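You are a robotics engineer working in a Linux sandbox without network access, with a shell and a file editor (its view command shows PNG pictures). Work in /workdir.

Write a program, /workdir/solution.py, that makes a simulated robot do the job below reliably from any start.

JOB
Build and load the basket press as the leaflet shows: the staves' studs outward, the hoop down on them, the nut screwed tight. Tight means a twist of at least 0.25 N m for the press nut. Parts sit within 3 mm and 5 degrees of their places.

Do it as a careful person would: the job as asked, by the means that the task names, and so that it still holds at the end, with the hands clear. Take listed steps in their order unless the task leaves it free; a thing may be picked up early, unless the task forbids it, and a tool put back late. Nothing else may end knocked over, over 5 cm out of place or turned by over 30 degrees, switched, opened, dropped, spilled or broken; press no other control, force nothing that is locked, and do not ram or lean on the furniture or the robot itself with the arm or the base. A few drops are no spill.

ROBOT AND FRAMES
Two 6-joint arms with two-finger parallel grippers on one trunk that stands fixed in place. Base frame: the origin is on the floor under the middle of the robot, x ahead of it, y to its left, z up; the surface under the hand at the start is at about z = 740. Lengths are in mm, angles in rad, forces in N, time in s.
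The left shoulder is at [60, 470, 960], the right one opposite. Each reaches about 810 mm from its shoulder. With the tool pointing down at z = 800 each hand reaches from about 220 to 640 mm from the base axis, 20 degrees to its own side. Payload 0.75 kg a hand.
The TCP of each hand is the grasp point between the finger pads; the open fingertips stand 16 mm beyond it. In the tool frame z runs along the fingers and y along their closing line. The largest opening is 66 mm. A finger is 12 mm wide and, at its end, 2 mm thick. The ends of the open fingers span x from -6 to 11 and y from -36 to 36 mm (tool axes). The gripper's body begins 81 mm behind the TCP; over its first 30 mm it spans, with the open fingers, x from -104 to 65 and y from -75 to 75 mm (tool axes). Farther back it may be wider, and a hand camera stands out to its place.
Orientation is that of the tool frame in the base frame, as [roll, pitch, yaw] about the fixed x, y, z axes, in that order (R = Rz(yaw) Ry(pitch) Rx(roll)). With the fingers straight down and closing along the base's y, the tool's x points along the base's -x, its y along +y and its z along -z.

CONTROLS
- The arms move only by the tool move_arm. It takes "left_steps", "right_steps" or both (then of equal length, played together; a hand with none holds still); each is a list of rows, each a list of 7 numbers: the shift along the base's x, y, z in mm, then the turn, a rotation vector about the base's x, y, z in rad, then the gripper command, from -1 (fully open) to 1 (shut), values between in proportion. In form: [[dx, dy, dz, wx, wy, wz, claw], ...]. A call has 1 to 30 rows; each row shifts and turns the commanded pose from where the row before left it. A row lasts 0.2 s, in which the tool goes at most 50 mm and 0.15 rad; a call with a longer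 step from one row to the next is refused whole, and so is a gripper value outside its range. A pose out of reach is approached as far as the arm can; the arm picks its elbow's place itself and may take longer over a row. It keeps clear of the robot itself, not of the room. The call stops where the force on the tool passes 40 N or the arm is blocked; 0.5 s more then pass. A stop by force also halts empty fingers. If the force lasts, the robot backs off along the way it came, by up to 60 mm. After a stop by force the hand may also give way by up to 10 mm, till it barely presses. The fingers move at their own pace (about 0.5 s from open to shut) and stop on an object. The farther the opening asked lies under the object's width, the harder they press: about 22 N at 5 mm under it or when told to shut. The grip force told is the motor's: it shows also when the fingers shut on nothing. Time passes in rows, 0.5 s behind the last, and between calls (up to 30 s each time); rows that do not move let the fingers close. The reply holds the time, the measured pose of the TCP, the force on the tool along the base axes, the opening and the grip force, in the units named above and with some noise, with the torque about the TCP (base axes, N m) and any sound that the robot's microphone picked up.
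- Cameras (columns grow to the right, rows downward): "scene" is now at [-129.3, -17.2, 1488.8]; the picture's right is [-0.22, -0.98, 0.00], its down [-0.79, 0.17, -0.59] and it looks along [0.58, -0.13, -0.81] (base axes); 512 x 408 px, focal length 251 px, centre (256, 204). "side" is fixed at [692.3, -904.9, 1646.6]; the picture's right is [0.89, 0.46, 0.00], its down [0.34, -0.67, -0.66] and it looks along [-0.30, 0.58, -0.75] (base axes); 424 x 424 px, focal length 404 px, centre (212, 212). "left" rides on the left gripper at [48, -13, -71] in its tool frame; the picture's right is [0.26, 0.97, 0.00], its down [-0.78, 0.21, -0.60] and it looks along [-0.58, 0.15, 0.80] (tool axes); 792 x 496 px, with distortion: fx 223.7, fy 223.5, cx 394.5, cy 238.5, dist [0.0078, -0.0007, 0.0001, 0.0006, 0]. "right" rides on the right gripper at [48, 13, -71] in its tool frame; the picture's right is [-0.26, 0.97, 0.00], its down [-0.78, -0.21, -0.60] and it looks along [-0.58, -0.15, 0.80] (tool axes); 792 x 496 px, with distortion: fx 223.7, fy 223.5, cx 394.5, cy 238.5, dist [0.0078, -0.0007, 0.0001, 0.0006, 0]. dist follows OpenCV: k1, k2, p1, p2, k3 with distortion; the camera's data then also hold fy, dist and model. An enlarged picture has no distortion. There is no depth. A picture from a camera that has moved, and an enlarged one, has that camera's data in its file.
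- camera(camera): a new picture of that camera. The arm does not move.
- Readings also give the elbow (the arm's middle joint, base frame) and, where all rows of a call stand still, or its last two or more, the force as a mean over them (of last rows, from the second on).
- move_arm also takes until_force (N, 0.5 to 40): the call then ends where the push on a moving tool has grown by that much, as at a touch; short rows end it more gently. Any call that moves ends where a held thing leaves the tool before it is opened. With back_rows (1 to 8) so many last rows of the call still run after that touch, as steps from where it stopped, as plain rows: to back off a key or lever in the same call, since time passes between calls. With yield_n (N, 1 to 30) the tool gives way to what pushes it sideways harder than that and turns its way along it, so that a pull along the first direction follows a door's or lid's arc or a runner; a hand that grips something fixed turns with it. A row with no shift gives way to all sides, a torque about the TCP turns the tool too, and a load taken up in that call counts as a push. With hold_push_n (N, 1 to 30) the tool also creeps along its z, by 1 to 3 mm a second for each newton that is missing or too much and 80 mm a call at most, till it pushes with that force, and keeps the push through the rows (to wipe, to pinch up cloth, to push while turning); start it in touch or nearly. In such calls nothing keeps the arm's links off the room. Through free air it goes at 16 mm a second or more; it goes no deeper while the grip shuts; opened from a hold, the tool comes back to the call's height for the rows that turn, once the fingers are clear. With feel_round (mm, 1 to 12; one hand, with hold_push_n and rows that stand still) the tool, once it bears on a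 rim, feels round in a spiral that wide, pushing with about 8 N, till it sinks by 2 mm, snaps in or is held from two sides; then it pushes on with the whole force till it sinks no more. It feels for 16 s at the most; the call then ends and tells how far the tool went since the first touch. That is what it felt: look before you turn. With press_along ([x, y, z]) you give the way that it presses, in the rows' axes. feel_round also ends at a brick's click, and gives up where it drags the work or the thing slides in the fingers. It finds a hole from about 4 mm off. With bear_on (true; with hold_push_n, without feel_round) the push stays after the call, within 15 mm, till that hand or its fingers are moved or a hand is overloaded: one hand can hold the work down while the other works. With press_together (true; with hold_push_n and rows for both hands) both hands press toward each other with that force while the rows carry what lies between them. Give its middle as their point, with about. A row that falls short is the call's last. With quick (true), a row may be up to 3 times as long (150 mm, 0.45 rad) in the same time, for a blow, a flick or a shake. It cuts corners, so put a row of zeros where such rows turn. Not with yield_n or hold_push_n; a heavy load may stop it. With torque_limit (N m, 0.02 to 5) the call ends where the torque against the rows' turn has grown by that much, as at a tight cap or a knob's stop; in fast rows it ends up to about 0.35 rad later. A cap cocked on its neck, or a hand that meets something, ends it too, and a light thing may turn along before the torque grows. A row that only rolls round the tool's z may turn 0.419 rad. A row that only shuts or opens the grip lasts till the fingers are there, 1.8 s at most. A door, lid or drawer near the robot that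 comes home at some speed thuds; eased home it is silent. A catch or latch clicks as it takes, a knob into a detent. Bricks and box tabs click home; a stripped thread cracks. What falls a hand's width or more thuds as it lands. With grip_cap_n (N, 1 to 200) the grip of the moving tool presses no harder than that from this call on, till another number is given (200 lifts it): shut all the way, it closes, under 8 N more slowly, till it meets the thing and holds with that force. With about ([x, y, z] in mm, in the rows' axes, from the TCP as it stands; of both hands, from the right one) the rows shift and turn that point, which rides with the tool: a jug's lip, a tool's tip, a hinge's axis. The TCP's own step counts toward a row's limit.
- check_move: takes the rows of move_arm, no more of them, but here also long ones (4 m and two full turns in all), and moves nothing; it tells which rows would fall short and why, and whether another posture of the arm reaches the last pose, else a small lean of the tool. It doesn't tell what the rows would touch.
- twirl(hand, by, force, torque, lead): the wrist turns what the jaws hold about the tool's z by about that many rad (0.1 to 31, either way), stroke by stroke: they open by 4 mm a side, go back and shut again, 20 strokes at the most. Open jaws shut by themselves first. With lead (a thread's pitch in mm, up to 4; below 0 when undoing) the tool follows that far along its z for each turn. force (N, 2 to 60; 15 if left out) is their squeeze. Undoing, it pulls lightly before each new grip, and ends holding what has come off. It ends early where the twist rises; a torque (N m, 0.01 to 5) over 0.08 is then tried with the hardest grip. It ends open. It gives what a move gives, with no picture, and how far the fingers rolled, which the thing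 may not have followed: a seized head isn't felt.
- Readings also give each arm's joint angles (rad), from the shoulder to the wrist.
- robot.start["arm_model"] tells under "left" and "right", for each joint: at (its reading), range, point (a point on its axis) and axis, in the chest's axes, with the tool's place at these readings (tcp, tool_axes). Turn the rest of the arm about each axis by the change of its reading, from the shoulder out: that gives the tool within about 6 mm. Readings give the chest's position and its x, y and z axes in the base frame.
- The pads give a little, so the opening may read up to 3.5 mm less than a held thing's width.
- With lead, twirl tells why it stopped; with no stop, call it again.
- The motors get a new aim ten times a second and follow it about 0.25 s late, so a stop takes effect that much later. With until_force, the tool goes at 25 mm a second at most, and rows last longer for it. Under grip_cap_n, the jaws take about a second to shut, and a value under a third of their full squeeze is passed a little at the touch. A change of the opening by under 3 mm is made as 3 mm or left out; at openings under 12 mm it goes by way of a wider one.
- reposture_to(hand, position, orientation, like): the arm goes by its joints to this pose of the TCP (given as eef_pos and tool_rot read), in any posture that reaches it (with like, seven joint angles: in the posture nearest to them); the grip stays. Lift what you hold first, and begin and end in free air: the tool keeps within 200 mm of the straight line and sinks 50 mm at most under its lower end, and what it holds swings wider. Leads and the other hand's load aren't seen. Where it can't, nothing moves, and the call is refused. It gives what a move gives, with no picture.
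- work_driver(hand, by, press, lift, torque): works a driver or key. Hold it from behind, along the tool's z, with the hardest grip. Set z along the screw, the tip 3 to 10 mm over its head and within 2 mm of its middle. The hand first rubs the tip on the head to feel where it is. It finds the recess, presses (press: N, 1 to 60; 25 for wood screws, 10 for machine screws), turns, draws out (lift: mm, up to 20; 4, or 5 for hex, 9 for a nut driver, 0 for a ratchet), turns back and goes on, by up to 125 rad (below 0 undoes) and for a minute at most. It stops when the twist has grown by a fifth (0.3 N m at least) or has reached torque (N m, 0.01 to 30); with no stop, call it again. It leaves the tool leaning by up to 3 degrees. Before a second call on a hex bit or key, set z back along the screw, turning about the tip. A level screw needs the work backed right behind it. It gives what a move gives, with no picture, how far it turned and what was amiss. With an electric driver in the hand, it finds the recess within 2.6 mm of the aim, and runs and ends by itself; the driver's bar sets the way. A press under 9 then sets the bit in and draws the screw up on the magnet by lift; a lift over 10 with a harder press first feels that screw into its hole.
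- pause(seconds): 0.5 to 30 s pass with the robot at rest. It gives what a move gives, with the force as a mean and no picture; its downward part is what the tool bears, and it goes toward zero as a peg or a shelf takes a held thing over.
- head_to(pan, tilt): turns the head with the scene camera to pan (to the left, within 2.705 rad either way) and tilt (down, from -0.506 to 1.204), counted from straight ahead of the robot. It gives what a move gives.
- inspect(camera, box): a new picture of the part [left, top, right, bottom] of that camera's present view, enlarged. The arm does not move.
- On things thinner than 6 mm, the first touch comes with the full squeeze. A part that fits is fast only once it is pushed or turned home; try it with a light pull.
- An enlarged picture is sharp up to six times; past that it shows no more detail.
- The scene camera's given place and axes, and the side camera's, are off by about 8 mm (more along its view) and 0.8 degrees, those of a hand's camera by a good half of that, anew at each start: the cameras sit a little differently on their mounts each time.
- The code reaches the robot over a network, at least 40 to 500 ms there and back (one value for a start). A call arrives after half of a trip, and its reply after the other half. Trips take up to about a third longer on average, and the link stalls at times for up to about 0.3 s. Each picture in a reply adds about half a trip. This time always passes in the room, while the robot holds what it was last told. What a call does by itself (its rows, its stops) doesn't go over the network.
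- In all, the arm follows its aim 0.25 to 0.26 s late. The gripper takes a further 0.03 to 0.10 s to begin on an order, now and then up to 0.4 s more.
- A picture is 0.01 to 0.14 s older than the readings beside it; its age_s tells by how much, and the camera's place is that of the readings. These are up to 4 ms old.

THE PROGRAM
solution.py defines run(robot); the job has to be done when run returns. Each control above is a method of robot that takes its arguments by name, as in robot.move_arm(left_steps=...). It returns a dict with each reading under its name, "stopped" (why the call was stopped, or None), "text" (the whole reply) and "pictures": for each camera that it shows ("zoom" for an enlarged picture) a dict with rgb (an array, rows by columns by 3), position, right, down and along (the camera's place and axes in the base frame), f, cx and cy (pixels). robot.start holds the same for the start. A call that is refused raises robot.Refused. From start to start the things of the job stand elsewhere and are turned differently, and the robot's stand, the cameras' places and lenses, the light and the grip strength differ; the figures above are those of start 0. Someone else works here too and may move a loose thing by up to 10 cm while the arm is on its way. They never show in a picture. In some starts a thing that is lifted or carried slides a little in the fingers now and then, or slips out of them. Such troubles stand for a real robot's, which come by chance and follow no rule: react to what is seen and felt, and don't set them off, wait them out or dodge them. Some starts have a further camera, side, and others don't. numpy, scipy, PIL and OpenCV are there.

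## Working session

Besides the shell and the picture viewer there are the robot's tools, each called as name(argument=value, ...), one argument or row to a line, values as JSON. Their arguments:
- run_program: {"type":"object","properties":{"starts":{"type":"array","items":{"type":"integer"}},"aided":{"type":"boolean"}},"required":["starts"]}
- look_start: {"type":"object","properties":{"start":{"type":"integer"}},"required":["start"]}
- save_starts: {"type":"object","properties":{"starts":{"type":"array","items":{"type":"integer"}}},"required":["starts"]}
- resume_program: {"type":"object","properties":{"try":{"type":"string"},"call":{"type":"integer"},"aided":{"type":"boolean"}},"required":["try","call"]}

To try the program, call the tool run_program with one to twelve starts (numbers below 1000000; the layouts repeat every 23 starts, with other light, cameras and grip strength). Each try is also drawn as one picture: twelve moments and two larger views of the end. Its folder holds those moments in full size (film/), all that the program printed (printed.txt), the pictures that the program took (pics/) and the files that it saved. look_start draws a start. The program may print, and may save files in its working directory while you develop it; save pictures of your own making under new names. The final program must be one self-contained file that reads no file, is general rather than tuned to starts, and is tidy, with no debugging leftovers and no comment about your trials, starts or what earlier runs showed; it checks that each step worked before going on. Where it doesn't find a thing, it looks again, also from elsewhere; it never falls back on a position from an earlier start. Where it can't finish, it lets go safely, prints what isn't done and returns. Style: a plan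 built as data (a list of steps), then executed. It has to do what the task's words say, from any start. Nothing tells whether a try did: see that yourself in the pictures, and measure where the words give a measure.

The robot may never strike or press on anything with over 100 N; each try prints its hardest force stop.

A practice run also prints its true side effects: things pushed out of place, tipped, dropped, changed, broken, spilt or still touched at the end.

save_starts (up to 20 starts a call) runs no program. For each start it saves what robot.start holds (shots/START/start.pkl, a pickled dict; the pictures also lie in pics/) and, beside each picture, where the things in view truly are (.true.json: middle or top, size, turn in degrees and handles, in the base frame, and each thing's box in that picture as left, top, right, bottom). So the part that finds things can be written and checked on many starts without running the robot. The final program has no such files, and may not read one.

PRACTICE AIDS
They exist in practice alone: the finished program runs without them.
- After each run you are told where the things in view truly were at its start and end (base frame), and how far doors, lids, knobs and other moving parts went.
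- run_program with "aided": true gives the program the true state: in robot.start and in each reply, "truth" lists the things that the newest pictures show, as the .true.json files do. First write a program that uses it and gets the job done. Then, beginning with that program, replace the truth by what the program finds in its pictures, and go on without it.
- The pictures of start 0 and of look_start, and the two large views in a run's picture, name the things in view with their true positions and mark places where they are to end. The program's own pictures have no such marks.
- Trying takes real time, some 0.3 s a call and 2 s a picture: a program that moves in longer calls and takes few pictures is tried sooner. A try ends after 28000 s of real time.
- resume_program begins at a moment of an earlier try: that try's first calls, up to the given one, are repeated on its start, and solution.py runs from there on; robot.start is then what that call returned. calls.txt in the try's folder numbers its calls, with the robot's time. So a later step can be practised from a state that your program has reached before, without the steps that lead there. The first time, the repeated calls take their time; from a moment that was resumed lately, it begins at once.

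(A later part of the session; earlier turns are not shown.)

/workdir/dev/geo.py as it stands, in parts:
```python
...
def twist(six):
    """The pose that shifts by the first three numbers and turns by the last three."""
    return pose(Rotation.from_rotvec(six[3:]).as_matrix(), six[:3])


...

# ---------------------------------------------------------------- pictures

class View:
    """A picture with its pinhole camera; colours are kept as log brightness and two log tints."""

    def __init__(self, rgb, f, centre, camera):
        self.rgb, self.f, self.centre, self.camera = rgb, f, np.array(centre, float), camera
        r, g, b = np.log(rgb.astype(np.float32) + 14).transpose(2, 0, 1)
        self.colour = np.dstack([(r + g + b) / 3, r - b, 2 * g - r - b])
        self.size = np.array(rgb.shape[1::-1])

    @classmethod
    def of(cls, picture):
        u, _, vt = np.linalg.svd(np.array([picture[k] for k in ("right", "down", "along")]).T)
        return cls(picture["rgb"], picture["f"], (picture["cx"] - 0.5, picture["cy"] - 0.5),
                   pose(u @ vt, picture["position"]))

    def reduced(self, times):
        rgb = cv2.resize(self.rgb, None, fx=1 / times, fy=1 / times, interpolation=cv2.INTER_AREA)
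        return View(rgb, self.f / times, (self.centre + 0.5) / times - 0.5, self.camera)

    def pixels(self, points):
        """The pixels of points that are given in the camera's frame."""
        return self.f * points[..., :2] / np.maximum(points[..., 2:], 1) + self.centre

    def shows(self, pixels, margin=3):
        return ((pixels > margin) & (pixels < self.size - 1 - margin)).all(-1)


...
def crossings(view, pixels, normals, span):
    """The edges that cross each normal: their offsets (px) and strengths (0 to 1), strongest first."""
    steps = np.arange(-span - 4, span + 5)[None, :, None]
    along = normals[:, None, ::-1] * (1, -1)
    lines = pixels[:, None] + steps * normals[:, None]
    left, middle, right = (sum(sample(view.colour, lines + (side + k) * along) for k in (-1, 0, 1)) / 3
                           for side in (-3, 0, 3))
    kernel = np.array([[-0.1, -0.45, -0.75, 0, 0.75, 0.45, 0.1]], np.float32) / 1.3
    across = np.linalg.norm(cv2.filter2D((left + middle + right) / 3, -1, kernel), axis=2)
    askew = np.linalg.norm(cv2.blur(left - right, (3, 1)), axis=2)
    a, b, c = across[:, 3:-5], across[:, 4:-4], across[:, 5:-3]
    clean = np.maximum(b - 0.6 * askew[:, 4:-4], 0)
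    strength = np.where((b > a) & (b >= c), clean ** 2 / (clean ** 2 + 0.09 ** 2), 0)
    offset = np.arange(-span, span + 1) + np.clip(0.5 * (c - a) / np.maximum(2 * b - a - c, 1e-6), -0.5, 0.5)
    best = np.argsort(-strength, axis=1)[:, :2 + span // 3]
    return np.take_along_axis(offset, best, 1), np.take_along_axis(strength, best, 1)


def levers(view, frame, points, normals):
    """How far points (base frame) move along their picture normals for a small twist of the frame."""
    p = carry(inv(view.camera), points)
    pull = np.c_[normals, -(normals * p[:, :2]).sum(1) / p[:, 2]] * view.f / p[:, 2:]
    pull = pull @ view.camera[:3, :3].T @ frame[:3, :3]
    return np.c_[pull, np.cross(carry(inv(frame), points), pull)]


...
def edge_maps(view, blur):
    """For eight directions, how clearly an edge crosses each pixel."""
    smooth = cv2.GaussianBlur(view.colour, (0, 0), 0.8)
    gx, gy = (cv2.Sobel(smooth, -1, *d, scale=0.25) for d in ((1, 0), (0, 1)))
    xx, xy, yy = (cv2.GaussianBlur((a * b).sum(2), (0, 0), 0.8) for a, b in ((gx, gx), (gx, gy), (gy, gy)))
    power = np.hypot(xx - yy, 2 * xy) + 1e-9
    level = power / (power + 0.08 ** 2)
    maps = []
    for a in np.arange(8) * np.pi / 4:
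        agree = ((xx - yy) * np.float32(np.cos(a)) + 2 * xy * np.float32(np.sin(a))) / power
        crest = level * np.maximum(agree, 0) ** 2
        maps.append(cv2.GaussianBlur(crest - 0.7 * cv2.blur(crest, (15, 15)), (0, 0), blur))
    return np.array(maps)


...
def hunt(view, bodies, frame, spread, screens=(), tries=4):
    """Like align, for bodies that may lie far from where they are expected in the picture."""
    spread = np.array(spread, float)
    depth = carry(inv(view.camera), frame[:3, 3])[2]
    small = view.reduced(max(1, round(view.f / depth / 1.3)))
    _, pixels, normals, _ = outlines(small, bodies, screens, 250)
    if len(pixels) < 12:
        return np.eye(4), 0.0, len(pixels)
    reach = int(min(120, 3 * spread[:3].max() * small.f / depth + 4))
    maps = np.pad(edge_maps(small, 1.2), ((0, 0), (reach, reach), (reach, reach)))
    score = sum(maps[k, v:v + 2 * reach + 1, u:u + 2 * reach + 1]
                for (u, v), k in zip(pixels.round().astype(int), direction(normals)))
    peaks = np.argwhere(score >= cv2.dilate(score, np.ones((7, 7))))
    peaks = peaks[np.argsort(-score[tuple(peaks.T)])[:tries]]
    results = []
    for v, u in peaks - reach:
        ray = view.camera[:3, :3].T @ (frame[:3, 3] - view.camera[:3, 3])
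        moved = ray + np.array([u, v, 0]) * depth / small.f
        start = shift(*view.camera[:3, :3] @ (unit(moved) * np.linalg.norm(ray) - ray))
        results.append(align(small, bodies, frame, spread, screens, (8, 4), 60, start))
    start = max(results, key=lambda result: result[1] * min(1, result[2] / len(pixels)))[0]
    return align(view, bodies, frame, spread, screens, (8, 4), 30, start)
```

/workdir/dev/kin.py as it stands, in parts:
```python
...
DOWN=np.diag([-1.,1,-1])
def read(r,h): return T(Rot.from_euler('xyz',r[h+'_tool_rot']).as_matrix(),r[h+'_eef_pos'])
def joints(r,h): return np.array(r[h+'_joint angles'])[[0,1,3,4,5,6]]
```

View /workdir/v/a.png

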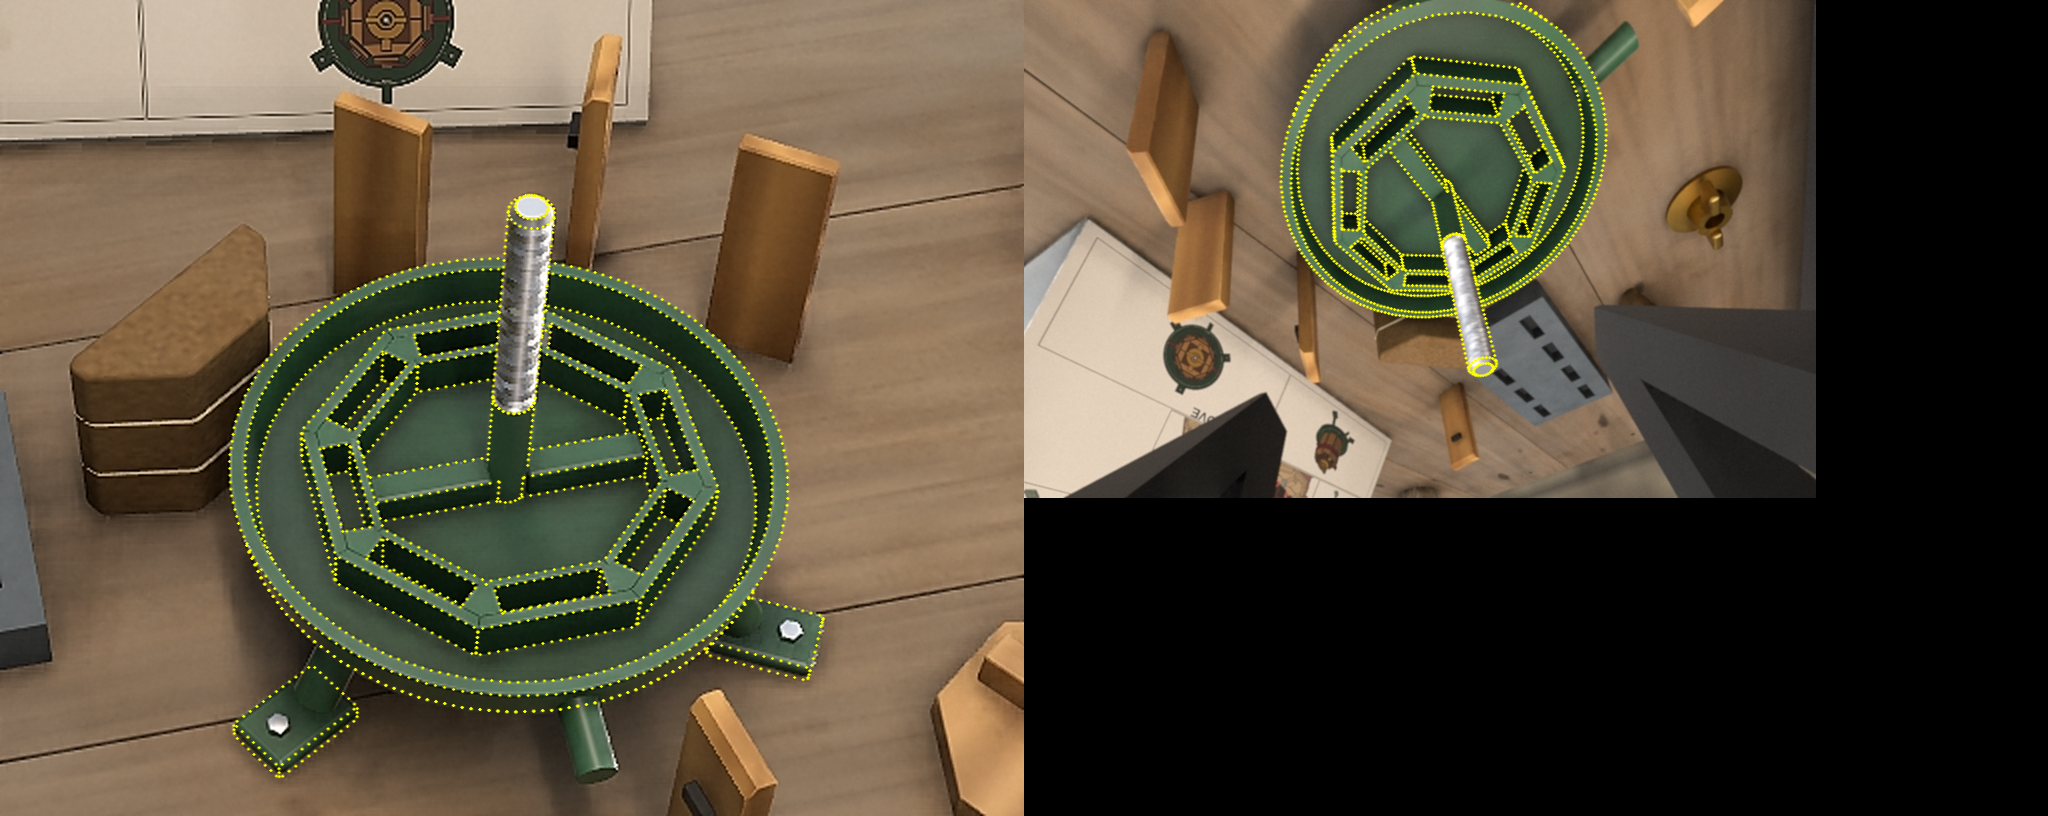

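```bash
mkdir -p /workdir/src && cd /workdir/src && cat > 1_geo.py <<'E'
"""Build and load the basket press with two arms, guided by edge models of its parts."""
from collections import namedtuple

import cv2
import numpy as np
from scipy.optimize import least_squares
from scipy.spatial import ConvexHull
from scipy.spatial.transform import Rotation

cv2.setNumThreads(1)
PI = np.pi


# ---------------------------------------------------------------- poses (4 x 4, mm and rad)

def pose(rot=np.eye(3), at=(0, 0, 0)):
    rot, at = np.asarray(rot), np.asarray(at)
    m = np.zeros(np.broadcast_shapes(rot.shape[:-2], at.shape[:-1]) + (4, 4))
    m[..., :3, :3], m[..., :3, 3], m[..., 3, 3] = rot, at, 1
    return m


def shift(x=0.0, y=0.0, z=0.0):
    return pose(at=np.stack(np.broadcast_arrays(x, y, z), -1))


def turn(axis, angle):
    i, j = {"x": (1, 2), "y": (2, 0), "z": (0, 1)}[axis]
    m = np.zeros(np.shape(angle) + (4, 4)) + np.eye(4)
    m[..., i, i] = m[..., j, j] = np.cos(angle)
    m[..., j, i], m[..., i, j] = np.sin(angle), -np.sin(angle)
    return m


def inv(m):
    back = np.swapaxes(m[..., :3, :3], -1, -2)
    return pose(back, -(back @ m[..., :3, 3:])[..., 0])


def carry(m, points):
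    moved = np.asarray(points, float) @ np.swapaxes(m[..., :3, :3], -1, -2)
    return moved + (m[:3, 3] if m.ndim == 2 else m[..., None, :3, 3])


def twist(six):
    """The pose that shifts by the first three numbers and turns by the last three."""
    six = np.array(six, float)
    return pose(Rotation.from_rotvec(six[..., 3:]).as_matrix(), six[..., :3])


def untwist(m):
    return np.concatenate([m[..., :3, 3], Rotation.from_matrix(m[..., :3, :3]).as_rotvec()], -1)


def length(v):
    return np.linalg.norm(v, axis=-1)


def unit(v):
    return v / np.maximum(length(v), 1e-9)[..., None]


# ---------------------------------------------------------------- solid models

def prism(outline, *heights):
    return np.array([(x, y, z) for x, y in outline for z in heights], float)


def cuboid(x0, x1, y0, y1, z0, z1):
    return prism([(x0, y0), (x1, y0), (x1, y1), (x0, y1)], z0, z1)


def lathe(*profile, sides=24):
    """The convex solid through circles of the given (radius, height)."""
    a = (np.arange(sides) + 0.5) * 2 * PI / sides
    return np.vstack([prism(r * np.c_[np.cos(a), np.sin(a)], z) for r, z in profile])


def around(solid, count):
    return [carry(turn("z", 2 * PI * k / count), solid) for k in range(count)]


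def ring(*profile, sides):
    """A many-sided ring with a convex section of (apothem, height) points."""
    return around([(r, s * r * np.tan(PI / sides), z) for r, z in profile for s in (-1, 1)], sides)


def wall(inner, outer, z0, z1, sides):
    return ring((inner, z0), (outer, z0), (outer, z1), (inner, z1), sides=sides)


def mirrored(solid):
    return [np.array(solid, float), np.array(solid) * (-1.0, 1, 1)]


class Bulk:
    """A union of convex solids."""

    def __init__(self, solids):
        self.solids = list(solids)
        planes = [np.unique(ConvexHull(solid).equations.round(6), axis=0) for solid in self.solids]
        self.planes = np.vstack(planes)
        self.first = np.cumsum([0] + [len(p) for p in planes[:-1]])
        self.corners = np.vstack(self.solids)
        self.low, self.high = self.corners.min(0), self.corners.max(0)
        self.middle = (self.low + self.high) / 2
        self.radius = length(self.corners - self.middle).max()

    def distance(self, points):
        """A lower bound of each point's distance, negative inside."""
        heights = self.planes[:, :3] @ points.T + self.planes[:, 3:]
        return np.maximum.reduceat(heights, self.first).min(0) if len(points) else np.zeros(0)

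    def hides(self, eye, points, grow=-0.15):
        """Which of the points this bulk, grown by some mm, hides from the eye."""
        rays = points - eye
        near = length(np.cross(rays, self.middle - eye)) < (self.radius + 5) * length(rays)
        hidden = np.zeros(len(points), bool)
        if near.any():
            height = (self.planes[:, :3] @ eye + self.planes[:, 3] - grow)[:, None]
            slope = self.planes[:, :3] @ rays[near].T + 1e-12
            cut = -height / slope
            enter = np.maximum.reduceat(np.where(slope < 0, cut, 0), self.first)
            leave = np.minimum.reduceat(np.where(slope > 0, cut, 1), self.first)
            hidden[near] = (enter < np.minimum(leave, 1)).any(0)
        return hidden


class Shape(Bulk):
    """A bulk with points along the edges that a camera can see, and a plainer bulk to keep clear of."""

    def __init__(self, solids, step=2.0, plain=None):
        super().__init__(solids)
        self.bulk = Bulk(plain) if plain else self
        rows = []
        for solid in self.solids:
            hull = ConvexHull(solid)
            for i, k in np.ndindex(hull.neighbors.shape):
                j = hull.neighbors[i, k]
                n1, n2 = hull.equations[[i, j], :3]
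                if j > i and n1 @ n2 < 0.9999:
                    a, b = solid[np.delete(hull.simplices[i], k)]
                    count = max(1, round(length(b - a) / step))
                    rows += [(a + (b - a) * (s + 0.5) / count, unit(b - a), n1, n2) for s in range(count)]
        points, along, n1, n2 = np.array(rows).transpose(1, 0, 2)
        filled = np.mean([self.distance(points + 0.3 * (np.cos(a) * n1 + np.sin(a) * np.cross(along, n1))) < 0
                          for a in (np.arange(72) + 0.5) * PI / 36], axis=0)
        crease = np.abs(filled - 0.5) > 0.06
        keep = (filled < 0.9) & (crease | ((filled < 0.49) & ((n1 * n2).sum(1) > 0.8)))
        self.points, self.along, self.n1, self.n2, self.crease = (a[keep] for a in (points, along, n1, n2, crease))

    def edges(self, eye):
        """The numbers of the edge points that are in sight of the eye."""
        rays = eye - self.points
        outline = (self.n1 * rays).sum(1) * (self.n2 * rays).sum(1) < 0
        index = np.flatnonzero(self.crease | outline)
        return index[~self.hides(eye, self.points[index])]


E
cat > 2_parts.py <<'E'
# ---------------------------------------------------------------- the things of the job

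BENCH = 740.0                             # the bench top, in the base frame
FLOOR, RING, SPINDLE = 50.0, 66.0, 188.5  # the press's floor, its ring of slots, its spindle's tip


def press_shape():
    gusset = prism([(51.6, 18.4), (62.3, 18.4), (62.3, 25.8), (51.6, 21.37)], FLOOR, RING)
    gusset = np.vstack([gusset, carry(turn("z", PI / 4), gusset * (1, -1, 1))])
    feet = around(cuboid(80.5, 117.3, -11.9, 11.9, 0, 6.5), 3)
    return Shape(wall(48.7, 51.6, FLOOR, RING, 8) + wall(62.3, 66.8, FLOOR, RING, 8) + around(gusset, 8)
                 + ring((86.8, FLOOR), (93.2, FLOOR), (95.8, 64), (90.5, 64), sides=40) + feet
                 + [lathe((93.48, FLOOR), (60, 38), sides=40), cuboid(-5.6, 5.6, -48.7, 48.7, FLOOR, 61.5),
                    lathe((6.95, FLOOR), (6.95, 98.7)), lathe((7.1, 98.7), (7.1, SPINDLE - 2), (5.1, SPINDLE))],
                 3, feet + [lathe((60, 0), (97, 45), (97, RING), sides=16), cuboid(-118, -90, -7, 7, 38, 56),
                            lathe((7.3, RING), (7.3, SPINDLE), sides=12)])


def rack_shape():
    xs = [-115] + [55 * k + s for k in (-1.5, -0.5, 0.5, 1.5) for s in (-19, 19)] + [115]
    bars = [cuboid(-115, 115, a, b, 0, 23.7) for a, b in ((-55, -36), (-24, 24), (36, 55))]
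    posts = [cuboid(a, b, y - 6, y + 6, 0, 23.7) for a, b in zip(xs[::2], xs[1::2]) for y in (-30, 30)]
    return Shape(bars + posts, 3, [cuboid(-115, 115, -55, 55, 0, 24)])


SHAPES = {
    "press": press_shape(),
    "rack": rack_shape(),
    "parcel": Shape([np.vstack(mirrored(prism([(45.5, -18), (45.5, -7.5), (19.6, 18.4)], 0.4, 79)))]),
    "stave": Shape([np.vstack(mirrored([(17.85, y, z) for y, z in
                                        ((-4.9, 0), (4.9, 0), (4.9, 98.5), (2, 104), (-4.9, 104))])),
                    cuboid(-6.8, 6.8, 4.9, 9.8, 67.7, 73.6)]),
    "hoop": Shape(wall(63, 66.1, 0, 15.6, 8) + mirrored(cuboid(66.1, 91.8, -3, 3, 0, 15.6)), 3),
    "board": Shape(mirrored(prism([(8.4, -24.9), (50.4, -24.9), (50.4, -4.8), (20.8, 24.8), (8.4, 24.8)], 0, 11.8))
                   + [cuboid(-8.4, 8.4, -17.3, 24.8, 0, 11.8), cuboid(-6.7, 6.7, -9.4, 18, 11.8, 26.3)]),
    "block": Shape([cuboid(-12.9, 12.9, -33.8, 33.8, 0, 25.6)]),
    "nut": Shape([lathe((28.1, 0), (28.1, 3.7), sides=32), lathe((13.1, 3.7), (13.1, 24))]
                 + wall(7.1, 13, 24, 25.9, 24) + mirrored(cuboid(11.2, 29.5, -2.9, 2.9, 10.4, 30.8))),
}


E
cat > 3_views.py <<'E'
# ---------------------------------------------------------------- pictures, and models fitted to their edges

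Fit = namedtuple("Fit", "motion share count covariance")


class View:
    """A picture with its pinhole camera; colours are kept as log brightness and two log tints."""

    def __init__(self, rgb, f, centre, camera, screens=()):
        self.rgb, self.f, self.centre, self.camera = rgb, f, np.array(centre, float), camera
        self.screens = list(screens)
        r, g, b = np.log(rgb.astype(np.float32) + 14).transpose(2, 0, 1)
        self.colour = np.dstack([(r + g + b) / 3, r - b, 2 * g - r - b])
        self.size = np.array(rgb.shape[1::-1])

    def reduced(self, times):
        rgb = cv2.resize(self.rgb, None, fx=1 / times, fy=1 / times, interpolation=cv2.INTER_AREA)
        return View(rgb, self.f / times, (self.centre + 0.5) / times - 0.5, self.camera, self.screens)

    def pixels(self, points):
        """The pixels of points that are given in the camera's frame."""
        return self.f * points[..., :2] / np.maximum(points[..., 2:], 1) + self.centre

    def project(self, points):
        return self.pixels(carry(inv(self.camera), points))

    def shows(self, pixels, margin=3):
        return ((pixels > margin) & (pixels < self.size - 1 - margin)).all(-1)

    def rays(self, pixels):
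        flat = (np.asarray(pixels) - self.centre) / self.f
        return np.concatenate([flat, np.ones_like(flat[..., :1])], -1) @ self.camera[:3, :3].T

    def ground(self, pixels, height):
        """Where the pixels' rays meet a level plane."""
        rays, eye = self.rays(pixels), self.camera[:3, 3]
        return eye + rays * (height - eye[2]) / np.minimum(rays[..., 2:], -1e-3)

    def clear(self, points, screens=()):
        """Which of the points (base frame) no screen hides; a screen is (bulk, pose, margin)."""
        seen = np.ones(len(points), bool)
        for bulk, where, grow in [*self.screens, *screens]:
            local = inv(where)
            seen[seen] = ~bulk.hides(carry(local, self.camera[:3, 3]), carry(local, points[seen]), grow)
        return seen


def sample(image, pixels):
    pixels = np.asarray(pixels, np.float32)
    return cv2.remap(image, pixels[..., 0], pixels[..., 1], cv2.INTER_LINEAR, borderMode=cv2.BORDER_REPLICATE)


def sight(view, shape, where, screens=(), most=300):
    """Edge points of a shape that a view shows: base frame, pixels, and normals in the picture."""
    index = shape.edges(carry(inv(where), view.camera[:3, 3]))
    local = inv(view.camera) @ where
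    points = carry(local, shape.points[index])
    index = index[view.shows(view.pixels(points)) & (points[:, 2] > 10)]
    index = index[view.clear(carry(where, shape.points[index]), screens)]
    points = carry(local, shape.points[index])
    pixels = view.pixels(points)
    along = view.pixels(points + 0.1 * shape.along[index] @ local[:3, :3].T) - pixels
    weight = np.minimum(1, length(along) * points[:, 2] / (0.06 * view.f))
    keep = np.random.default_rng(0).random(len(index)) < weight * most / max(weight.sum(), 1)
    return carry(where, shape.points[index[keep]]), pixels[keep], unit(along[keep])[:, ::-1] * (1, -1)


def crossings(view, pixels, normals, span):
    """The edges that cross each normal: their offsets (px) and strengths (0 to 1), strongest first."""
    steps = np.arange(-span - 4, span + 5)[None, :, None]
    along = normals[:, None, ::-1] * (1, -1)
    lines = pixels[:, None] + steps * normals[:, None]
    left, middle, right = (sum(sample(view.colour, lines + (side + k) * along) for k in (-1, 0, 1)) / 3
                           for side in (-3, 0, 3))
    kernel = np.array([[-0.1, -0.45, -0.75, 0, 0.75, 0.45, 0.1]], np.float32) / 1.3
    across = length(cv2.filter2D((left + middle + right) / 3, -1, kernel))
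    askew = length(cv2.blur(left - right, (3, 1)))
    a, b, c = across[:, 3:-5], across[:, 4:-4], across[:, 5:-3]
    clean = np.maximum(b - 0.6 * askew[:, 4:-4], 0)
    strength = np.where((b > a) & (b >= c), clean ** 2 / (clean ** 2 + 0.09 ** 2), 0)
    offset = np.arange(-span, span + 1) + np.clip(0.5 * (c - a) / np.maximum(2 * b - a - c, 1e-6), -0.5, 0.5)
    best = np.argsort(-strength, axis=1)[:, :2 + span // 3]
    return np.take_along_axis(offset, best, 1), np.take_along_axis(strength, best, 1)


def levers(view, frame, points, normals):
    """How far points (base frame) move along their picture normals for a small twist of the frame."""
    p = carry(inv(view.camera), points)
    pull = np.c_[normals, -(normals * p[:, :2]).sum(1) / p[:, 2]] * view.f / p[:, 2:]
    pull = pull @ view.camera[:3, :3].T @ frame[:3, :3]
    return np.c_[pull, np.cross(carry(inv(frame), points), pull)]


def consensus(lever, offset, strength, mean, starts, width):
    """The change of unknowns (each of spread 1 about its mean) that lays most points on edges."""
    rng = np.random.default_rng(1)
    values, axes = np.linalg.eigh(lever.T @ lever / len(lever))
    size = np.minimum(1.0, 1.2 * width / np.sqrt(np.maximum(values, 1e-9)))
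    z = (rng.normal(size=(starts, len(mean))) * size * rng.uniform(0.3, 1, (starts, 1))) @ axes.T
    z[0] = 0
    trust = min(1.0, 80 / len(lever))
    for sigma in np.geomspace(width, 1.0, 7):
        miss = offset - (z @ lever.T)[..., None]
        weight = strength * np.exp(-0.5 * (miss / sigma) ** 2)
        weight *= trust / sigma ** 2 / (0.25 + weight.sum(2, keepdims=True))
        normal = (lever.T * weight.sum(2)[:, None]) @ lever + np.eye(len(mean))
        z = np.linalg.solve(normal, ((weight * offset).sum(2) @ lever + mean)[..., None])[..., 0]
    miss = offset - (z @ lever.T)[..., None]
    hits = (strength * np.exp(-0.5 * (miss / 1.3) ** 2)).max(2)
    best = np.argmax(hits.sum(1) * trust - 0.25 * ((z - mean) ** 2).sum(1))
    return z[best], hits[best].mean(), np.linalg.inv(normal[best])


def outlines(view, bodies, screens=()):
    """What sight gives, for several bodies (shape, pose) that may hide each other."""
    parts = [sight(view, shape, where, [(s, w, 0.0) for j, (s, w) in enumerate(bodies) if j != k] + list(screens),
                   400 if shape is SHAPES["press"] else 250) for k, (shape, where) in enumerate(bodies)]
    return [np.concatenate(column) for column in zip(*parts)]


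def align(views, bodies, frame, spread, screens=(), spans=(10, 4), starts=60, start=np.eye(4)):
    """Move bodies as one, about a frame and within a spread, till their edges lie on those of the views."""
    spread = np.array(spread, float)
    total = untwist(inv(frame) @ start @ frame)
    for span in spans:
        motion = frame @ twist(total) @ inv(frame)
        found = []
        for view in views:
            points, pixels, normals = outlines(view, [(s, motion @ w) for s, w in bodies], screens)
            if len(points) >= 12:
                found.append((levers(view, motion @ frame, points, normals), *crossings(view, pixels, normals, span)))
        if not found:
            return Fit(motion, 0.0, 0, np.diag(spread ** 2))
        lever, offset, strength = (np.concatenate(column) for column in zip(*found))
        step, share, covariance = consensus(lever * spread, offset, strength, -total / spread, starts, span / 3)
        total = untwist(twist(total) @ twist(step * spread))
        starts = max(6, starts // 4)
    return Fit(frame @ twist(total) @ inv(frame), share, len(lever), covariance * np.outer(spread, spread))


def edge_maps(view, blur):
    """For eight directions, how clearly an edge crosses each pixel."""
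    smooth = cv2.GaussianBlur(view.colour, (0, 0), 0.8)
    gx, gy = (cv2.Sobel(smooth, -1, *d, scale=0.25) for d in ((1, 0), (0, 1)))
    xx, xy, yy = (cv2.GaussianBlur((a * b).sum(2), (0, 0), 0.8) for a, b in ((gx, gx), (gx, gy), (gy, gy)))
    power = np.hypot(xx - yy, 2 * xy) + 1e-9
    level = power / (power + 0.08 ** 2)
    maps = []
    for a in np.arange(8) * PI / 4:
        agree = ((xx - yy) * np.float32(np.cos(a)) + 2 * xy * np.float32(np.sin(a))) / power
        crest = level * np.maximum(agree, 0) ** 2
        maps.append(cv2.GaussianBlur(crest - 0.7 * cv2.blur(crest, (15, 15)), (0, 0), blur))
    return np.array(maps)


def direction(normals):
    return np.round(np.arctan2(normals[..., 1], normals[..., 0]) * 8 / PI).astype(int) % 8


def hunt(view, bodies, frame, spread, screens=(), tries=4):
    """Like align, for bodies that may lie far from where they are expected in the picture."""
    ray = carry(inv(view.camera), frame[:3, 3])
    small = view.reduced(max(1, round(view.f / ray[2] / 1.3)))
    _, pixels, normals = outlines(small, bodies, screens)
    if len(pixels) < 12:
        return Fit(np.eye(4), 0.0, 0, np.diag(np.square(spread)))
    reach = int(min(120, 3 * max(spread[:3]) * small.f / ray[2] + 4))
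    maps = np.pad(edge_maps(small, 1.2), ((0, 0), (reach, reach), (reach, reach)))
    score = sum(maps[k, v:v + 2 * reach + 1, u:u + 2 * reach + 1]
                for (u, v), k in zip(pixels.round().astype(int), direction(normals)))
    peaks = np.argwhere(score >= cv2.dilate(score, np.ones((7, 7))))
    fits = []
    for v, u in peaks[np.argsort(-score[tuple(peaks.T)])[:tries]] - reach:
        moved = unit(ray + np.array([u, v, 0]) * ray[2] / small.f) * length(ray)
        fits.append(align([small], bodies, frame, spread, screens, (8, 4), 60,
                          shift(*view.camera[:3, :3] @ (moved - ray))))
    best = max(fits, key=lambda fit: fit.share * min(1, fit.count / len(pixels)))
    return align([view], bodies, frame, spread, screens, (8, 4), 30, best.motion)


E
cat > 5_arms.py <<'E'
# ---------------------------------------------------------------- the robot's cameras and arms

DOWN = turn("y", PI)                      # the tool with its fingers straight down
WIDEST = 66.0
JOINT_LOW = np.array([-2.0, -1.6, 0.42, -2.2, 0.2, -3.0])
JOINT_HIGH = np.array([2.0, 1.15, 2.9, 2.2, 2.12, 3.0])
DECK = Bulk([cuboid(-240, 177, -608, 608, 770, 835)])
FINGER = Bulk([[(x, y, z) for x0, x1, y0, y1, z in ((-0.5, 10, 0, 2.2, 16), (-17, 21, 5.8, 26.5, -38))
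                for x in (x0, x1) for y in (y0, y1)], cuboid(-23, 25, 6, 26.5, -82, -38)])
PALM = Bulk([cuboid(-36, 32, -75, 75, -112, -81), cuboid(-112, -55, -23, 23, -140, -92),
             cuboid(-60, 30, -28, 28, -228, -112)])
FOREARM = Bulk([cuboid(-32, 32, -48, 48, 140, 325), cuboid(-25, 25, -32, 32, -25, 140)])
UPPER_ARM = Bulk([cuboid(-22, 22, -40, 40, 0, 240), cuboid(-25, 85, -52, 52, 240, 330)])


def camera_pose(picture):
    u, _, vt = np.linalg.svd(np.array([picture[key] for key in ("right", "down", "along")]).T)
    return pose(u @ vt, picture["position"])


class Camera:
    """A camera whose told place is off by errors that are estimated from pictures."""

    spread = np.array([8, 8, 12, 0.014, 0.014, 0.014])

    def __init__(self, name, start):
        self.name, picture = name, start["pictures"][name]
        self.told = camera_pose(picture)
        self.size = np.array(picture["rgb"].shape[1::-1])
        self.f, self.centre = picture["f"], np.array([picture["cx"], picture["cy"]])
        self.error = np.zeros(len(self.spread))

    def place(self, told, error):
        return told @ twist(error)

    def box(self, points, margin):
        """The part of the picture that shows the points with a margin in mm."""
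        local = carry(inv(self.place(self.told, self.error)), points)
        depth = np.maximum(local[:, 2:], 20)
        low, high = (self.f * (local[:, :2] + side * margin) / depth + self.centre for side in (-1, 1))
        return np.clip(low.min(0), 0, self.size), np.clip(high.max(0), 0, self.size)


class Arm(Camera):
    """An arm with its hand camera. Its errors: base twist, joint offsets, sag, and the camera's mount."""

    spread = np.array([5, 5, 4, 0.003, 0.003, 0.003] + [0.03] * 6 + [0.006] * 3 + [3, 3, 3, 0.007, 0.007, 0.007])

    def __init__(self, name, start):
        super().__init__(name, start)
        self.side = 1 if name == "left" else -1
        self.shoulder = shift(60, 470 * self.side, 960)
        self.mount = np.eye(4)
        self.read(start)
        self.mount = inv(self.told) @ camera_pose(start["pictures"][name])
        self.read(start)
        self.aim, self.opening, self.load = self.q, WIDEST, None

    def read(self, reply):
        tool = pose(Rotation.from_euler("xyz", reply[self.name + "_tool_rot"]).as_matrix(),
                    reply[self.name + "_eef_pos"])
        self.q, self.told = self.unfold(tool), tool @ self.mount
        self.width, self.force = reply[self.name + "_gripper_width"], np.array(reply[self.name + "_ft_force"])

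    def chain(self, q):
        """The frames of upper arm, forearm and tool for joint angles, without errors."""
        q = np.moveaxis(q, -1, 0)
        upper = self.shoulder @ turn("z", q[0]) @ turn("y", q[1])
        fore = upper @ shift(59.55, 0, 300) @ turn("y", q[2]) @ turn("z", q[3])
        return upper, fore, fore @ shift(z=300) @ turn("y", q[4]) @ turn("z", q[5]) @ shift(z=199.8)

    def unfold(self, tool):
        """The joint angles for tool poses, without errors; the elbow is straight if they are too far."""
        wrist = tool[..., :3, 3] - 199.8 * tool[..., :3, 2] - self.shoulder[:3, 3]
        upper, crank = np.hypot(59.55, 300), np.arctan2(59.55, 300)
        bend = np.arccos(np.clip((length(wrist) ** 2 - upper ** 2 - 300 ** 2) / (600 * upper), -1, 1))
        q1 = np.arctan2(wrist[..., 1], wrist[..., 0])
        q2 = (np.arctan2(length(wrist[..., :2]), wrist[..., 2]) - crank
              - np.arctan2(300 * np.sin(bend), upper + 300 * np.cos(bend)))
        rest = inv(turn("z", q1) @ turn("y", q2 + bend + crank)) @ tool
        return np.stack([q1, q2, bend + crank, np.arctan2(rest[..., 1, 2], rest[..., 0, 2]),
                         np.arccos(np.clip(rest[..., 2, 2], -1, 1)),
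                         np.arctan2(rest[..., 2, 1], -rest[..., 2, 0])], -1)

    @staticmethod
    def offsets(q, error):
        """How far the joints truly stand from their readings."""
        fore = np.sin(q[..., 1] + q[..., 2])
        sag = np.zeros(q.shape)
        sag[..., 1] = error[12] * (np.sin(q[..., 1] + 0.2) + 0.6 * fore)
        sag[..., 2] = error[13] * fore
        sag[..., 4] = error[14] * np.sin(q[..., 1] + q[..., 2] + q[..., 4])
        return error[6:12] + sag

    def links(self, q, error=None):
        error = self.error if error is None else error
        base = self.shoulder @ twist(error[:6]) @ inv(self.shoulder)
        return [base @ frame for frame in self.chain(q + self.offsets(q, error))]

    def tool(self, q=None):
        """Where the tool truly is at these readings, or now."""
        return self.links(self.q if q is None else q)[2]

    def solve(self, tool):
        """The readings at which the tool truly has these poses."""
        q = self.unfold(self.shoulder @ inv(self.shoulder @ twist(self.error[:6])) @ tool)
        return q - self.offsets(q - self.error[6:12], self.error)

    def lens(self):
        """The hand camera's true pose in the tool frame."""
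        return twist(self.error[15:]) @ self.mount

    def place(self, told, error):
        return self.links(self.unfold(told @ inv(self.mount)), error)[2] @ twist(error[15:]) @ self.mount

    def screens(self, margin):
        """The parts of this arm, as things that hide what lies behind them."""
        upper, fore, tool = self.links(self.q)
        fingers = [(FINGER, tool @ np.diag([1.0, side, 1, 1]) @ shift(y=self.width / 2), margin) for side in (1, -1)]
        return fingers + [(PALM, tool, margin), (FOREARM, fore, margin + 5), (UPPER_ARM, upper, margin + 5)]


def within_reach(q):
    """How far (rad) the joints are from their limits; negative if they are past them."""
    return np.minimum(q - JOINT_LOW, JOINT_HIGH - q).min(-1)


Sighting = namedtuple("Sighting", "camera told mark seen weights")


class Calibration:
    """Estimates the cameras' and arms' errors, and where the fixed things are, from sightings of those."""

    def __init__(self, cameras):
        self.cameras, self.marks, self.sightings = cameras, {}, []

    def add(self, camera, told, view, mark, fit):
        seen = inv(view.camera) @ fit.motion @ self.marks[mark]
        lever = np.array([untwist(inv(seen) @ twist(step) @ seen) for step in np.diag([0.4] * 3 + [0.0015] * 3)])
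        covariance = 2 * fit.covariance + lever.T @ lever + np.diag([0.1] * 3 + [0.002] * 3) ** 2
        self.sightings.append(Sighting(camera, told, mark, seen, np.linalg.inv(np.linalg.cholesky(covariance))))

    def adjust(self):
        spread = np.concatenate([camera.spread for camera in self.cameras] + [(200, 200, 1)] * len(self.marks))
        cuts = np.cumsum([len(camera.spread) for camera in self.cameras])
        groups = [[np.array(column) for column in zip(*[(s.told, list(self.marks).index(s.mark), inv(s.seen), s.weights)
                                                        for s in self.sightings if s.camera is camera])]
                  for camera in self.cameras]

        def unpack(x):
            *errors, moves = np.split(x * spread, cuts)
            dx, dy, spin = moves.reshape(-1, 3).T
            return errors, np.array(list(self.marks.values())) @ shift(dx, dy) @ turn("z", spin)

        def misses(x):
            errors, marks = unpack(x)
            found = [x]
            for camera, error, group in zip(self.cameras, errors, groups):
                if group:
                    told, mark, unseen, weights = group
                    found.append((weights @ untwist(unseen @ inv(camera.place(told, error)) @ marks[mark])[..., None]))
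            return np.concatenate(found, axis=None)

        first = np.concatenate([camera.error for camera in self.cameras] + [np.zeros(3 * len(self.marks))]) / spread
        best = least_squares(misses, first, loss="soft_l1", f_scale=1.5, ftol=1e-4, max_nfev=25)
        errors, marks = unpack(best.x)
        for camera, error in zip(self.cameras, errors):
            camera.error = error
        self.marks = dict(zip(self.marks, marks))
        self.residual = best.fun[len(spread):].reshape(-1, 6)


E
cat > /workdir/dev/rig0.py <<'E'
class Rig:
    def __init__(self, robot):
        self.robot = robot
        self.scene = Camera("scene", robot.start)
        self.arms = {name: Arm(name, robot.start) for name in ("right", "left")}
        self.calibration = Calibration([self.scene, *self.arms.values()])

    def play(self, arm, route, opening=None, **options):
        arm.opening = arm.opening if opening is None else opening
        tools = arm.chain(np.array([arm.aim, *route]))[2]
        rows = np.c_[np.diff(tools[:, :3, 3], axis=0), untwist(tools[1:] @ inv(tools[:-1]))[:, 3:],
                     np.full(len(route), 1 - 2 * arm.opening / WIDEST)]
        for first in range(0, len(rows), 30):
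            reply = self.robot.move_arm(**{arm.name + "_steps": rows[first:first + 30].tolist()}, **options)
            arm.read(reply)
            if reply["stopped"]:
                print('stopped', reply['stopped']); arm.aim = arm.q
                return reply
        arm.aim = route[-1]
        return reply

    def go(self, arm, q, opening=None):
        tools = arm.chain(np.linspace(arm.aim, q, 9))[2]
        steps = untwist(inv(tools[:-1]) @ tools[1:])
        count = int(8 * max(length(steps[:, :3]).max() / 35, length(steps[:, 3:]).max() / 0.13)) + 1
        return self.play(arm, [*np.linspace(arm.aim, q, count + 1)[1:], q], opening)

    def shoot(self, camera, low, high):
        middle, zoom = (low + high) / 2, min(6, (camera.size / np.maximum(high - low, 1)).min())
        half = camera.size / zoom / 2
        middle = np.clip(middle, half, camera.size - half)
        box = np.r_[middle - half, middle + half].round().astype(int)
        picture = self.robot.inspect(camera=camera.name, box=box.tolist())["pictures"]["zoom"]
        told = camera_pose(picture)
        screens = [(DECK, np.eye(4), 3)]
        for arm in self.arms.values():
            screens += arm.screens(1.5)[:2] if arm is camera else arm.screens(8)
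        view = View(picture["rgb"], picture["f"], (picture["cx"] - 0.5, picture["cy"] - 0.5),
                    camera.place(told, camera.error), screens)
        view.told = told; view.box = box; view.name = camera.name
        view.q = {a.name: (a.q, a.width) for a in self.arms.values()}
        return view

    def panorama(self):
        camera = self.scene
        low, high = camera.box(cuboid(170, 800, -850, 520, BENCH, BENCH + 110), 0)
        tile = camera.size / 4
        counts = np.ceil((high - low) / tile).astype(int)
        low = np.clip((low + high - counts * tile) / 2, 0, camera.size - counts * tile).round()
        rows = [[self.shoot(camera, low + tile * (i, j), low + tile * (i + 1, j + 1)) for i in range(counts[0])]
                for j in range(counts[1])]
        first = rows[0][0]
        print([(v.f, v.centre.tolist()) for r in rows for v in r])
        view = View(np.vstack([np.hstack([v.rgb for v in row]) for row in rows]), first.f, first.centre, first.camera, first.screens)
        view.told, view.name, view.q = first.told, first.name, first.q
        return view

    def viewpoints(self, arm, marks, count):
        rng = np.random.default_rng(2)
        n = 4000
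        target = np.array(marks)[rng.integers(len(marks), size=n)]
        tools = (turn("z", rng.uniform(-PI, PI, n)) @ turn("y", rng.uniform(0, 0.8, n))
                 @ turn("z", rng.uniform(-PI, PI, n)) @ DOWN)
        lens = tools @ arm.lens()
        aim = lens[:, :3, :3] @ unit(np.array([0, -0.62, 1]))
        tools[:, :3, 3] = target - aim * rng.uniform(260, 430, (n, 1)) - lens[:, :3, 3]
        q = arm.solve(tools)
        hand = carry(tools, np.vstack([PALM.corners, [(0, 0, 16), (65, 0, -70)]]))
        q = q[(within_reach(q) > 0.1) & (hand[..., 2].min(1) > BENCH + SPINDLE + 50) & (hand[..., 0].max(1) < 600)
              & (hand[..., 0].min(1) > 130) & (aim[:, 2] < -0.6) & ((hand[..., 1] * arm.side).min(1) > -330 + 130 * arm.side * -1 * 0)]
        chosen = [q[np.argmin(length(q - arm.q))]]
        while len(chosen) < count:
            chosen.append(q[np.argmax(length((q[:, None] - chosen) * (3, 2, 2, 1.5, 1.5, 0.6)).min(1))])
        return [chosen[0]] + sorted(chosen[1:], key=lambda q: q[5])
E
cat > /workdir/tools/build.sh <<'E'
#!/bin/bash
cd /workdir && cat src/[0-9]*.py > core.py
E
chmod +x /workdir/tools/build.sh; /workdir/tools/build.sh
cat > /workdir/solution.py <<'E'
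import sys, pickle, time
sys.path.insert(0,'/workdir')
from core import *
exec(open('/workdir/dev/rig0.py').read())
np.set_printoptions(precision=2,suppress=True,linewidth=170)
def run(robot):
    t0=time.time()
    rig=Rig(robot); cal=rig.calibration; LOG=[]
    def log(tag,v): LOG.append(dict(tag=tag,name=v.name,rgb=v.rgb,f=v.f,centre=v.centre,told=v.told,q=v.q))
    park={'left':shift(260,400,1120)@DOWN,'right':shift(260,-520,1120)@DOWN}
    for n,a in rig.arms.items(): rig.go(a,a.solve(park[n]))
    v=rig.panorama(); log('pan',v)
    g=cv2.blur(v.colour,(5,5)); base=np.median(g.reshape(-1,3),0)
    gy,gx=np.mgrid[:v.size[1],:v.size[0]]; G=v.ground(np.dstack([gx,gy]),BENCH+58)
    ok=(G[...,0]>250)&(G[...,0]<620)&(np.abs(G[...,1])<420)
    m=cv2.blur(((g[...,2]-base[2]>.2)&ok).astype(np.float32),(111,91)); p=np.unravel_index(np.argmax(cv2.GaussianBlur(m,(0,0),15)),m.shape)
    c=G[p]; best=None
    for yaw in(-.12,0,.12):
        W=shift(c[0],c[1],BENCH)@turn('z',yaw); f=hunt(v,[(SHAPES['press'],W)],W,(12,12,.01,1e-4,1e-4,.06),tries=2)
        if best is None or f.share>best[0]: best=(f.share,f.motion@W)
    flat=lambda W:shift(W[0,3],W[1,3],BENCH)@turn('z',np.arctan2(W[1,0],W[0,0]))
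    cal.marks['press']=flat(best[1]); W=cal.marks['press']@shift(50,280)@turn('z',PI/2)
    f=hunt(v,[(SHAPES['rack'],W)],W,(12,12,.01,1e-4,1e-4,.04)); cal.marks['rack']=flat(f.motion@W); print('first',best[0],f.share)
    def sighting(cam,v,mark,spread):
        W=cal.marks[mark]; f=hunt(v,[(SHAPES[mark],W)],W,spread)
        print(cam.name,mark,round(f.share,2),f.count,untwist(inv(W)@f.motion@W)*[1,1,1,57,57,57],np.sqrt(np.diag(f.covariance))*[1,1,1,57,57,57])
        if f.share>.35 and f.count>100: cal.add(cam,v.told,v,mark,f)
    for mark in cal.marks:
        v=rig.shoot(rig.scene,*rig.scene.box(carry(cal.marks[mark],SHAPES[mark].corners),10)); log(mark,v)
        sighting(rig.scene,v,mark,(8,8,8,.02,.02,.02))
    cal.adjust()
    for n,a in rig.arms.items():
        marks=['press','rack']
        cs=[carry(cal.marks[m],(0,0,60 if m=='press' else 20)) for m in marks]
        for k,q in enumerate(rig.viewpoints(a,cs[:1]*2+cs[1:] if n=='right' else cs,10 if n=='right' else 8)):
            rig.go(a,q)
            cam=a.place(a.told,a.error)
            mark=marks[np.argmax([unit(carry(inv(cam),c))@unit(np.array([0,-.62,1])) for c in cs])]
            v=rig.shoot(a,*a.box(carry(cal.marks[mark],SHAPES[mark].corners),25 if k<2 else 8)); log(mark,v)
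            sighting(a,v,mark,(15,15,12,.05,.05,.05)); cal.adjust()
        ys=(-560,-200) if n=='right' else (230,-20)
        for y in ys:
            rig.go(a,a.solve(shift(370 if y!=-20 else 330,y,1110)@turn('z',0.27*a.side)@DOWN))
            for i in(0,1):
                v=rig.shoot(a,np.array([396*i,0.]),np.array([396*i+396,248.])); log('over',v)
        rig.go(a,a.solve(park[n]))
    print('res',cal.residual.std(0),np.abs(cal.residual).max(1))
    for c in cal.cameras: print(c.name,c.error/np.where(c.spread>1,1,.01745))
    for m,W in cal.marks.items(): print(m,untwist(W))
    print('press dist',length(cal.marks['press'][:2,3]-rig.arms['right'].shoulder[:2,3]-rig.arms['right'].error[:2]),time.time()-t0)
    pickle.dump(dict(log=LOG,start=robot.start,errors={c.name:c.error for c in cal.cameras},marks=cal.marks,
        sightings=[(s.camera.name,*s[1:]) for s in cal.sightings]),open('survey.pkl','wb'))
E
cd /workdir && time python3 -c "
from core import *
import pickle
s=pickle.load(open('shots/0/start.pkl','rb'))
a=Arm('left',s); print(a.q,a.mount,a.tool())
exec(open('dev/rig0.py').read())
class R: start=s
r=Rig(R)
np.set_printoptions(precision=2,suppress=True)
for n,a in r.arms.items():
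  for q in r.viewpoints(a,[(380,-200,800),(430,80,760)],8): print(n,q,a.tool(q)[:3,3])
"
```

```text
[-1.08102824e+00  4.73772232e-01  8.20548471e-01  3.16468676e-04
  1.86255805e+00 -1.07529930e+00] [[ 2.55518072e-01 -7.76169994e-01 -5.76429228e-01  4.74148554e+01]
 [ 9.66804163e-01  2.05427763e-01  1.51951126e-01 -1.34034636e+01]
 [ 4.74661852e-04 -5.96120436e-01  8.02894887e-01 -7.06585356e+01]
 [ 0.00000000e+00  0.00000000e+00  0.00000000e+00  1.00000000e+00]] [[-9.99959862e-01  5.68725118e-03 -6.92317046e-03  2.83700000e+02]
 [ 5.59248742e-03  9.99891452e-01  1.36311669e-02  5.05000000e+01]
 [ 6.99994283e-03  1.35919020e-02 -9.99883124e-01  1.08190000e+03]
 [ 0.00000000e+00  0.00000000e+00  0.00000000e+00  1.00000000e+00]]
right [0.58 0.   1.52 0.08 1.48 0.65] [ 377.57 -245.51 1078.05]
right [ 1.03  0.75  0.64 -0.05  1.53 -2.72] [ 369.64   29.09 1001.04]
right [ 1.05 -0.04  2.   -0.15  0.5  -2.58] [297.18 -85.22 993.49]
right [ 0.01  0.32  1.12  0.56  1.92 -2.03] [ 459.49 -364.1  1100.65]
right [-0.36 -0.65  2.29  0.75  1.44 -1.41] [ 278.01 -407.5  1068.6 ]
right [-0.27  0.08  1.71  0.67  1.68  1.93] [ 402.93 -434.75 1041.86]
right [0.53 0.78 0.7  0.6  1.58 2.1 ] [491.58 -87.87 992.48]
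right [ 1.26  0.64  0.66 -0.37  1.62  2.58] [ 296.27   37.82 1062.03]
left [-0.9   0.6   0.77  0.14  1.71 -0.85] [ 406.61   75.45 1039.24]
left [-0.18  0.26  1.49 -0.66  1.45 -2.84] [ 457.13  275.93 1021.22]
left [-0.38 -0.42  2.32 -0.65  0.79 -2.46] [ 319.41  275.37 1007.98]
left [-1.06 -0.14  2.02  0.41  0.84 -2.24] [ 302.23  162.5  1002.9 ]
left [-0.47 -0.62  2.46 -0.58  0.65  1.22] [ 288.44  278.87 1019.18]
left [-0.15  0.39  1.33 -0.71  1.54  1.8 ] [ 486.98  276.09 1020.16]
left [-1.05  0.24  1.59 -0.27  0.62  2.45] [ 307.48  -20.76 1011.69]
left [-1.21  0.72  0.68  0.43  1.84  2.64] [ 315.48   15.14 1015.39]
real	0m1.927s
user	0m3.191s
sys	0m0.339s
```

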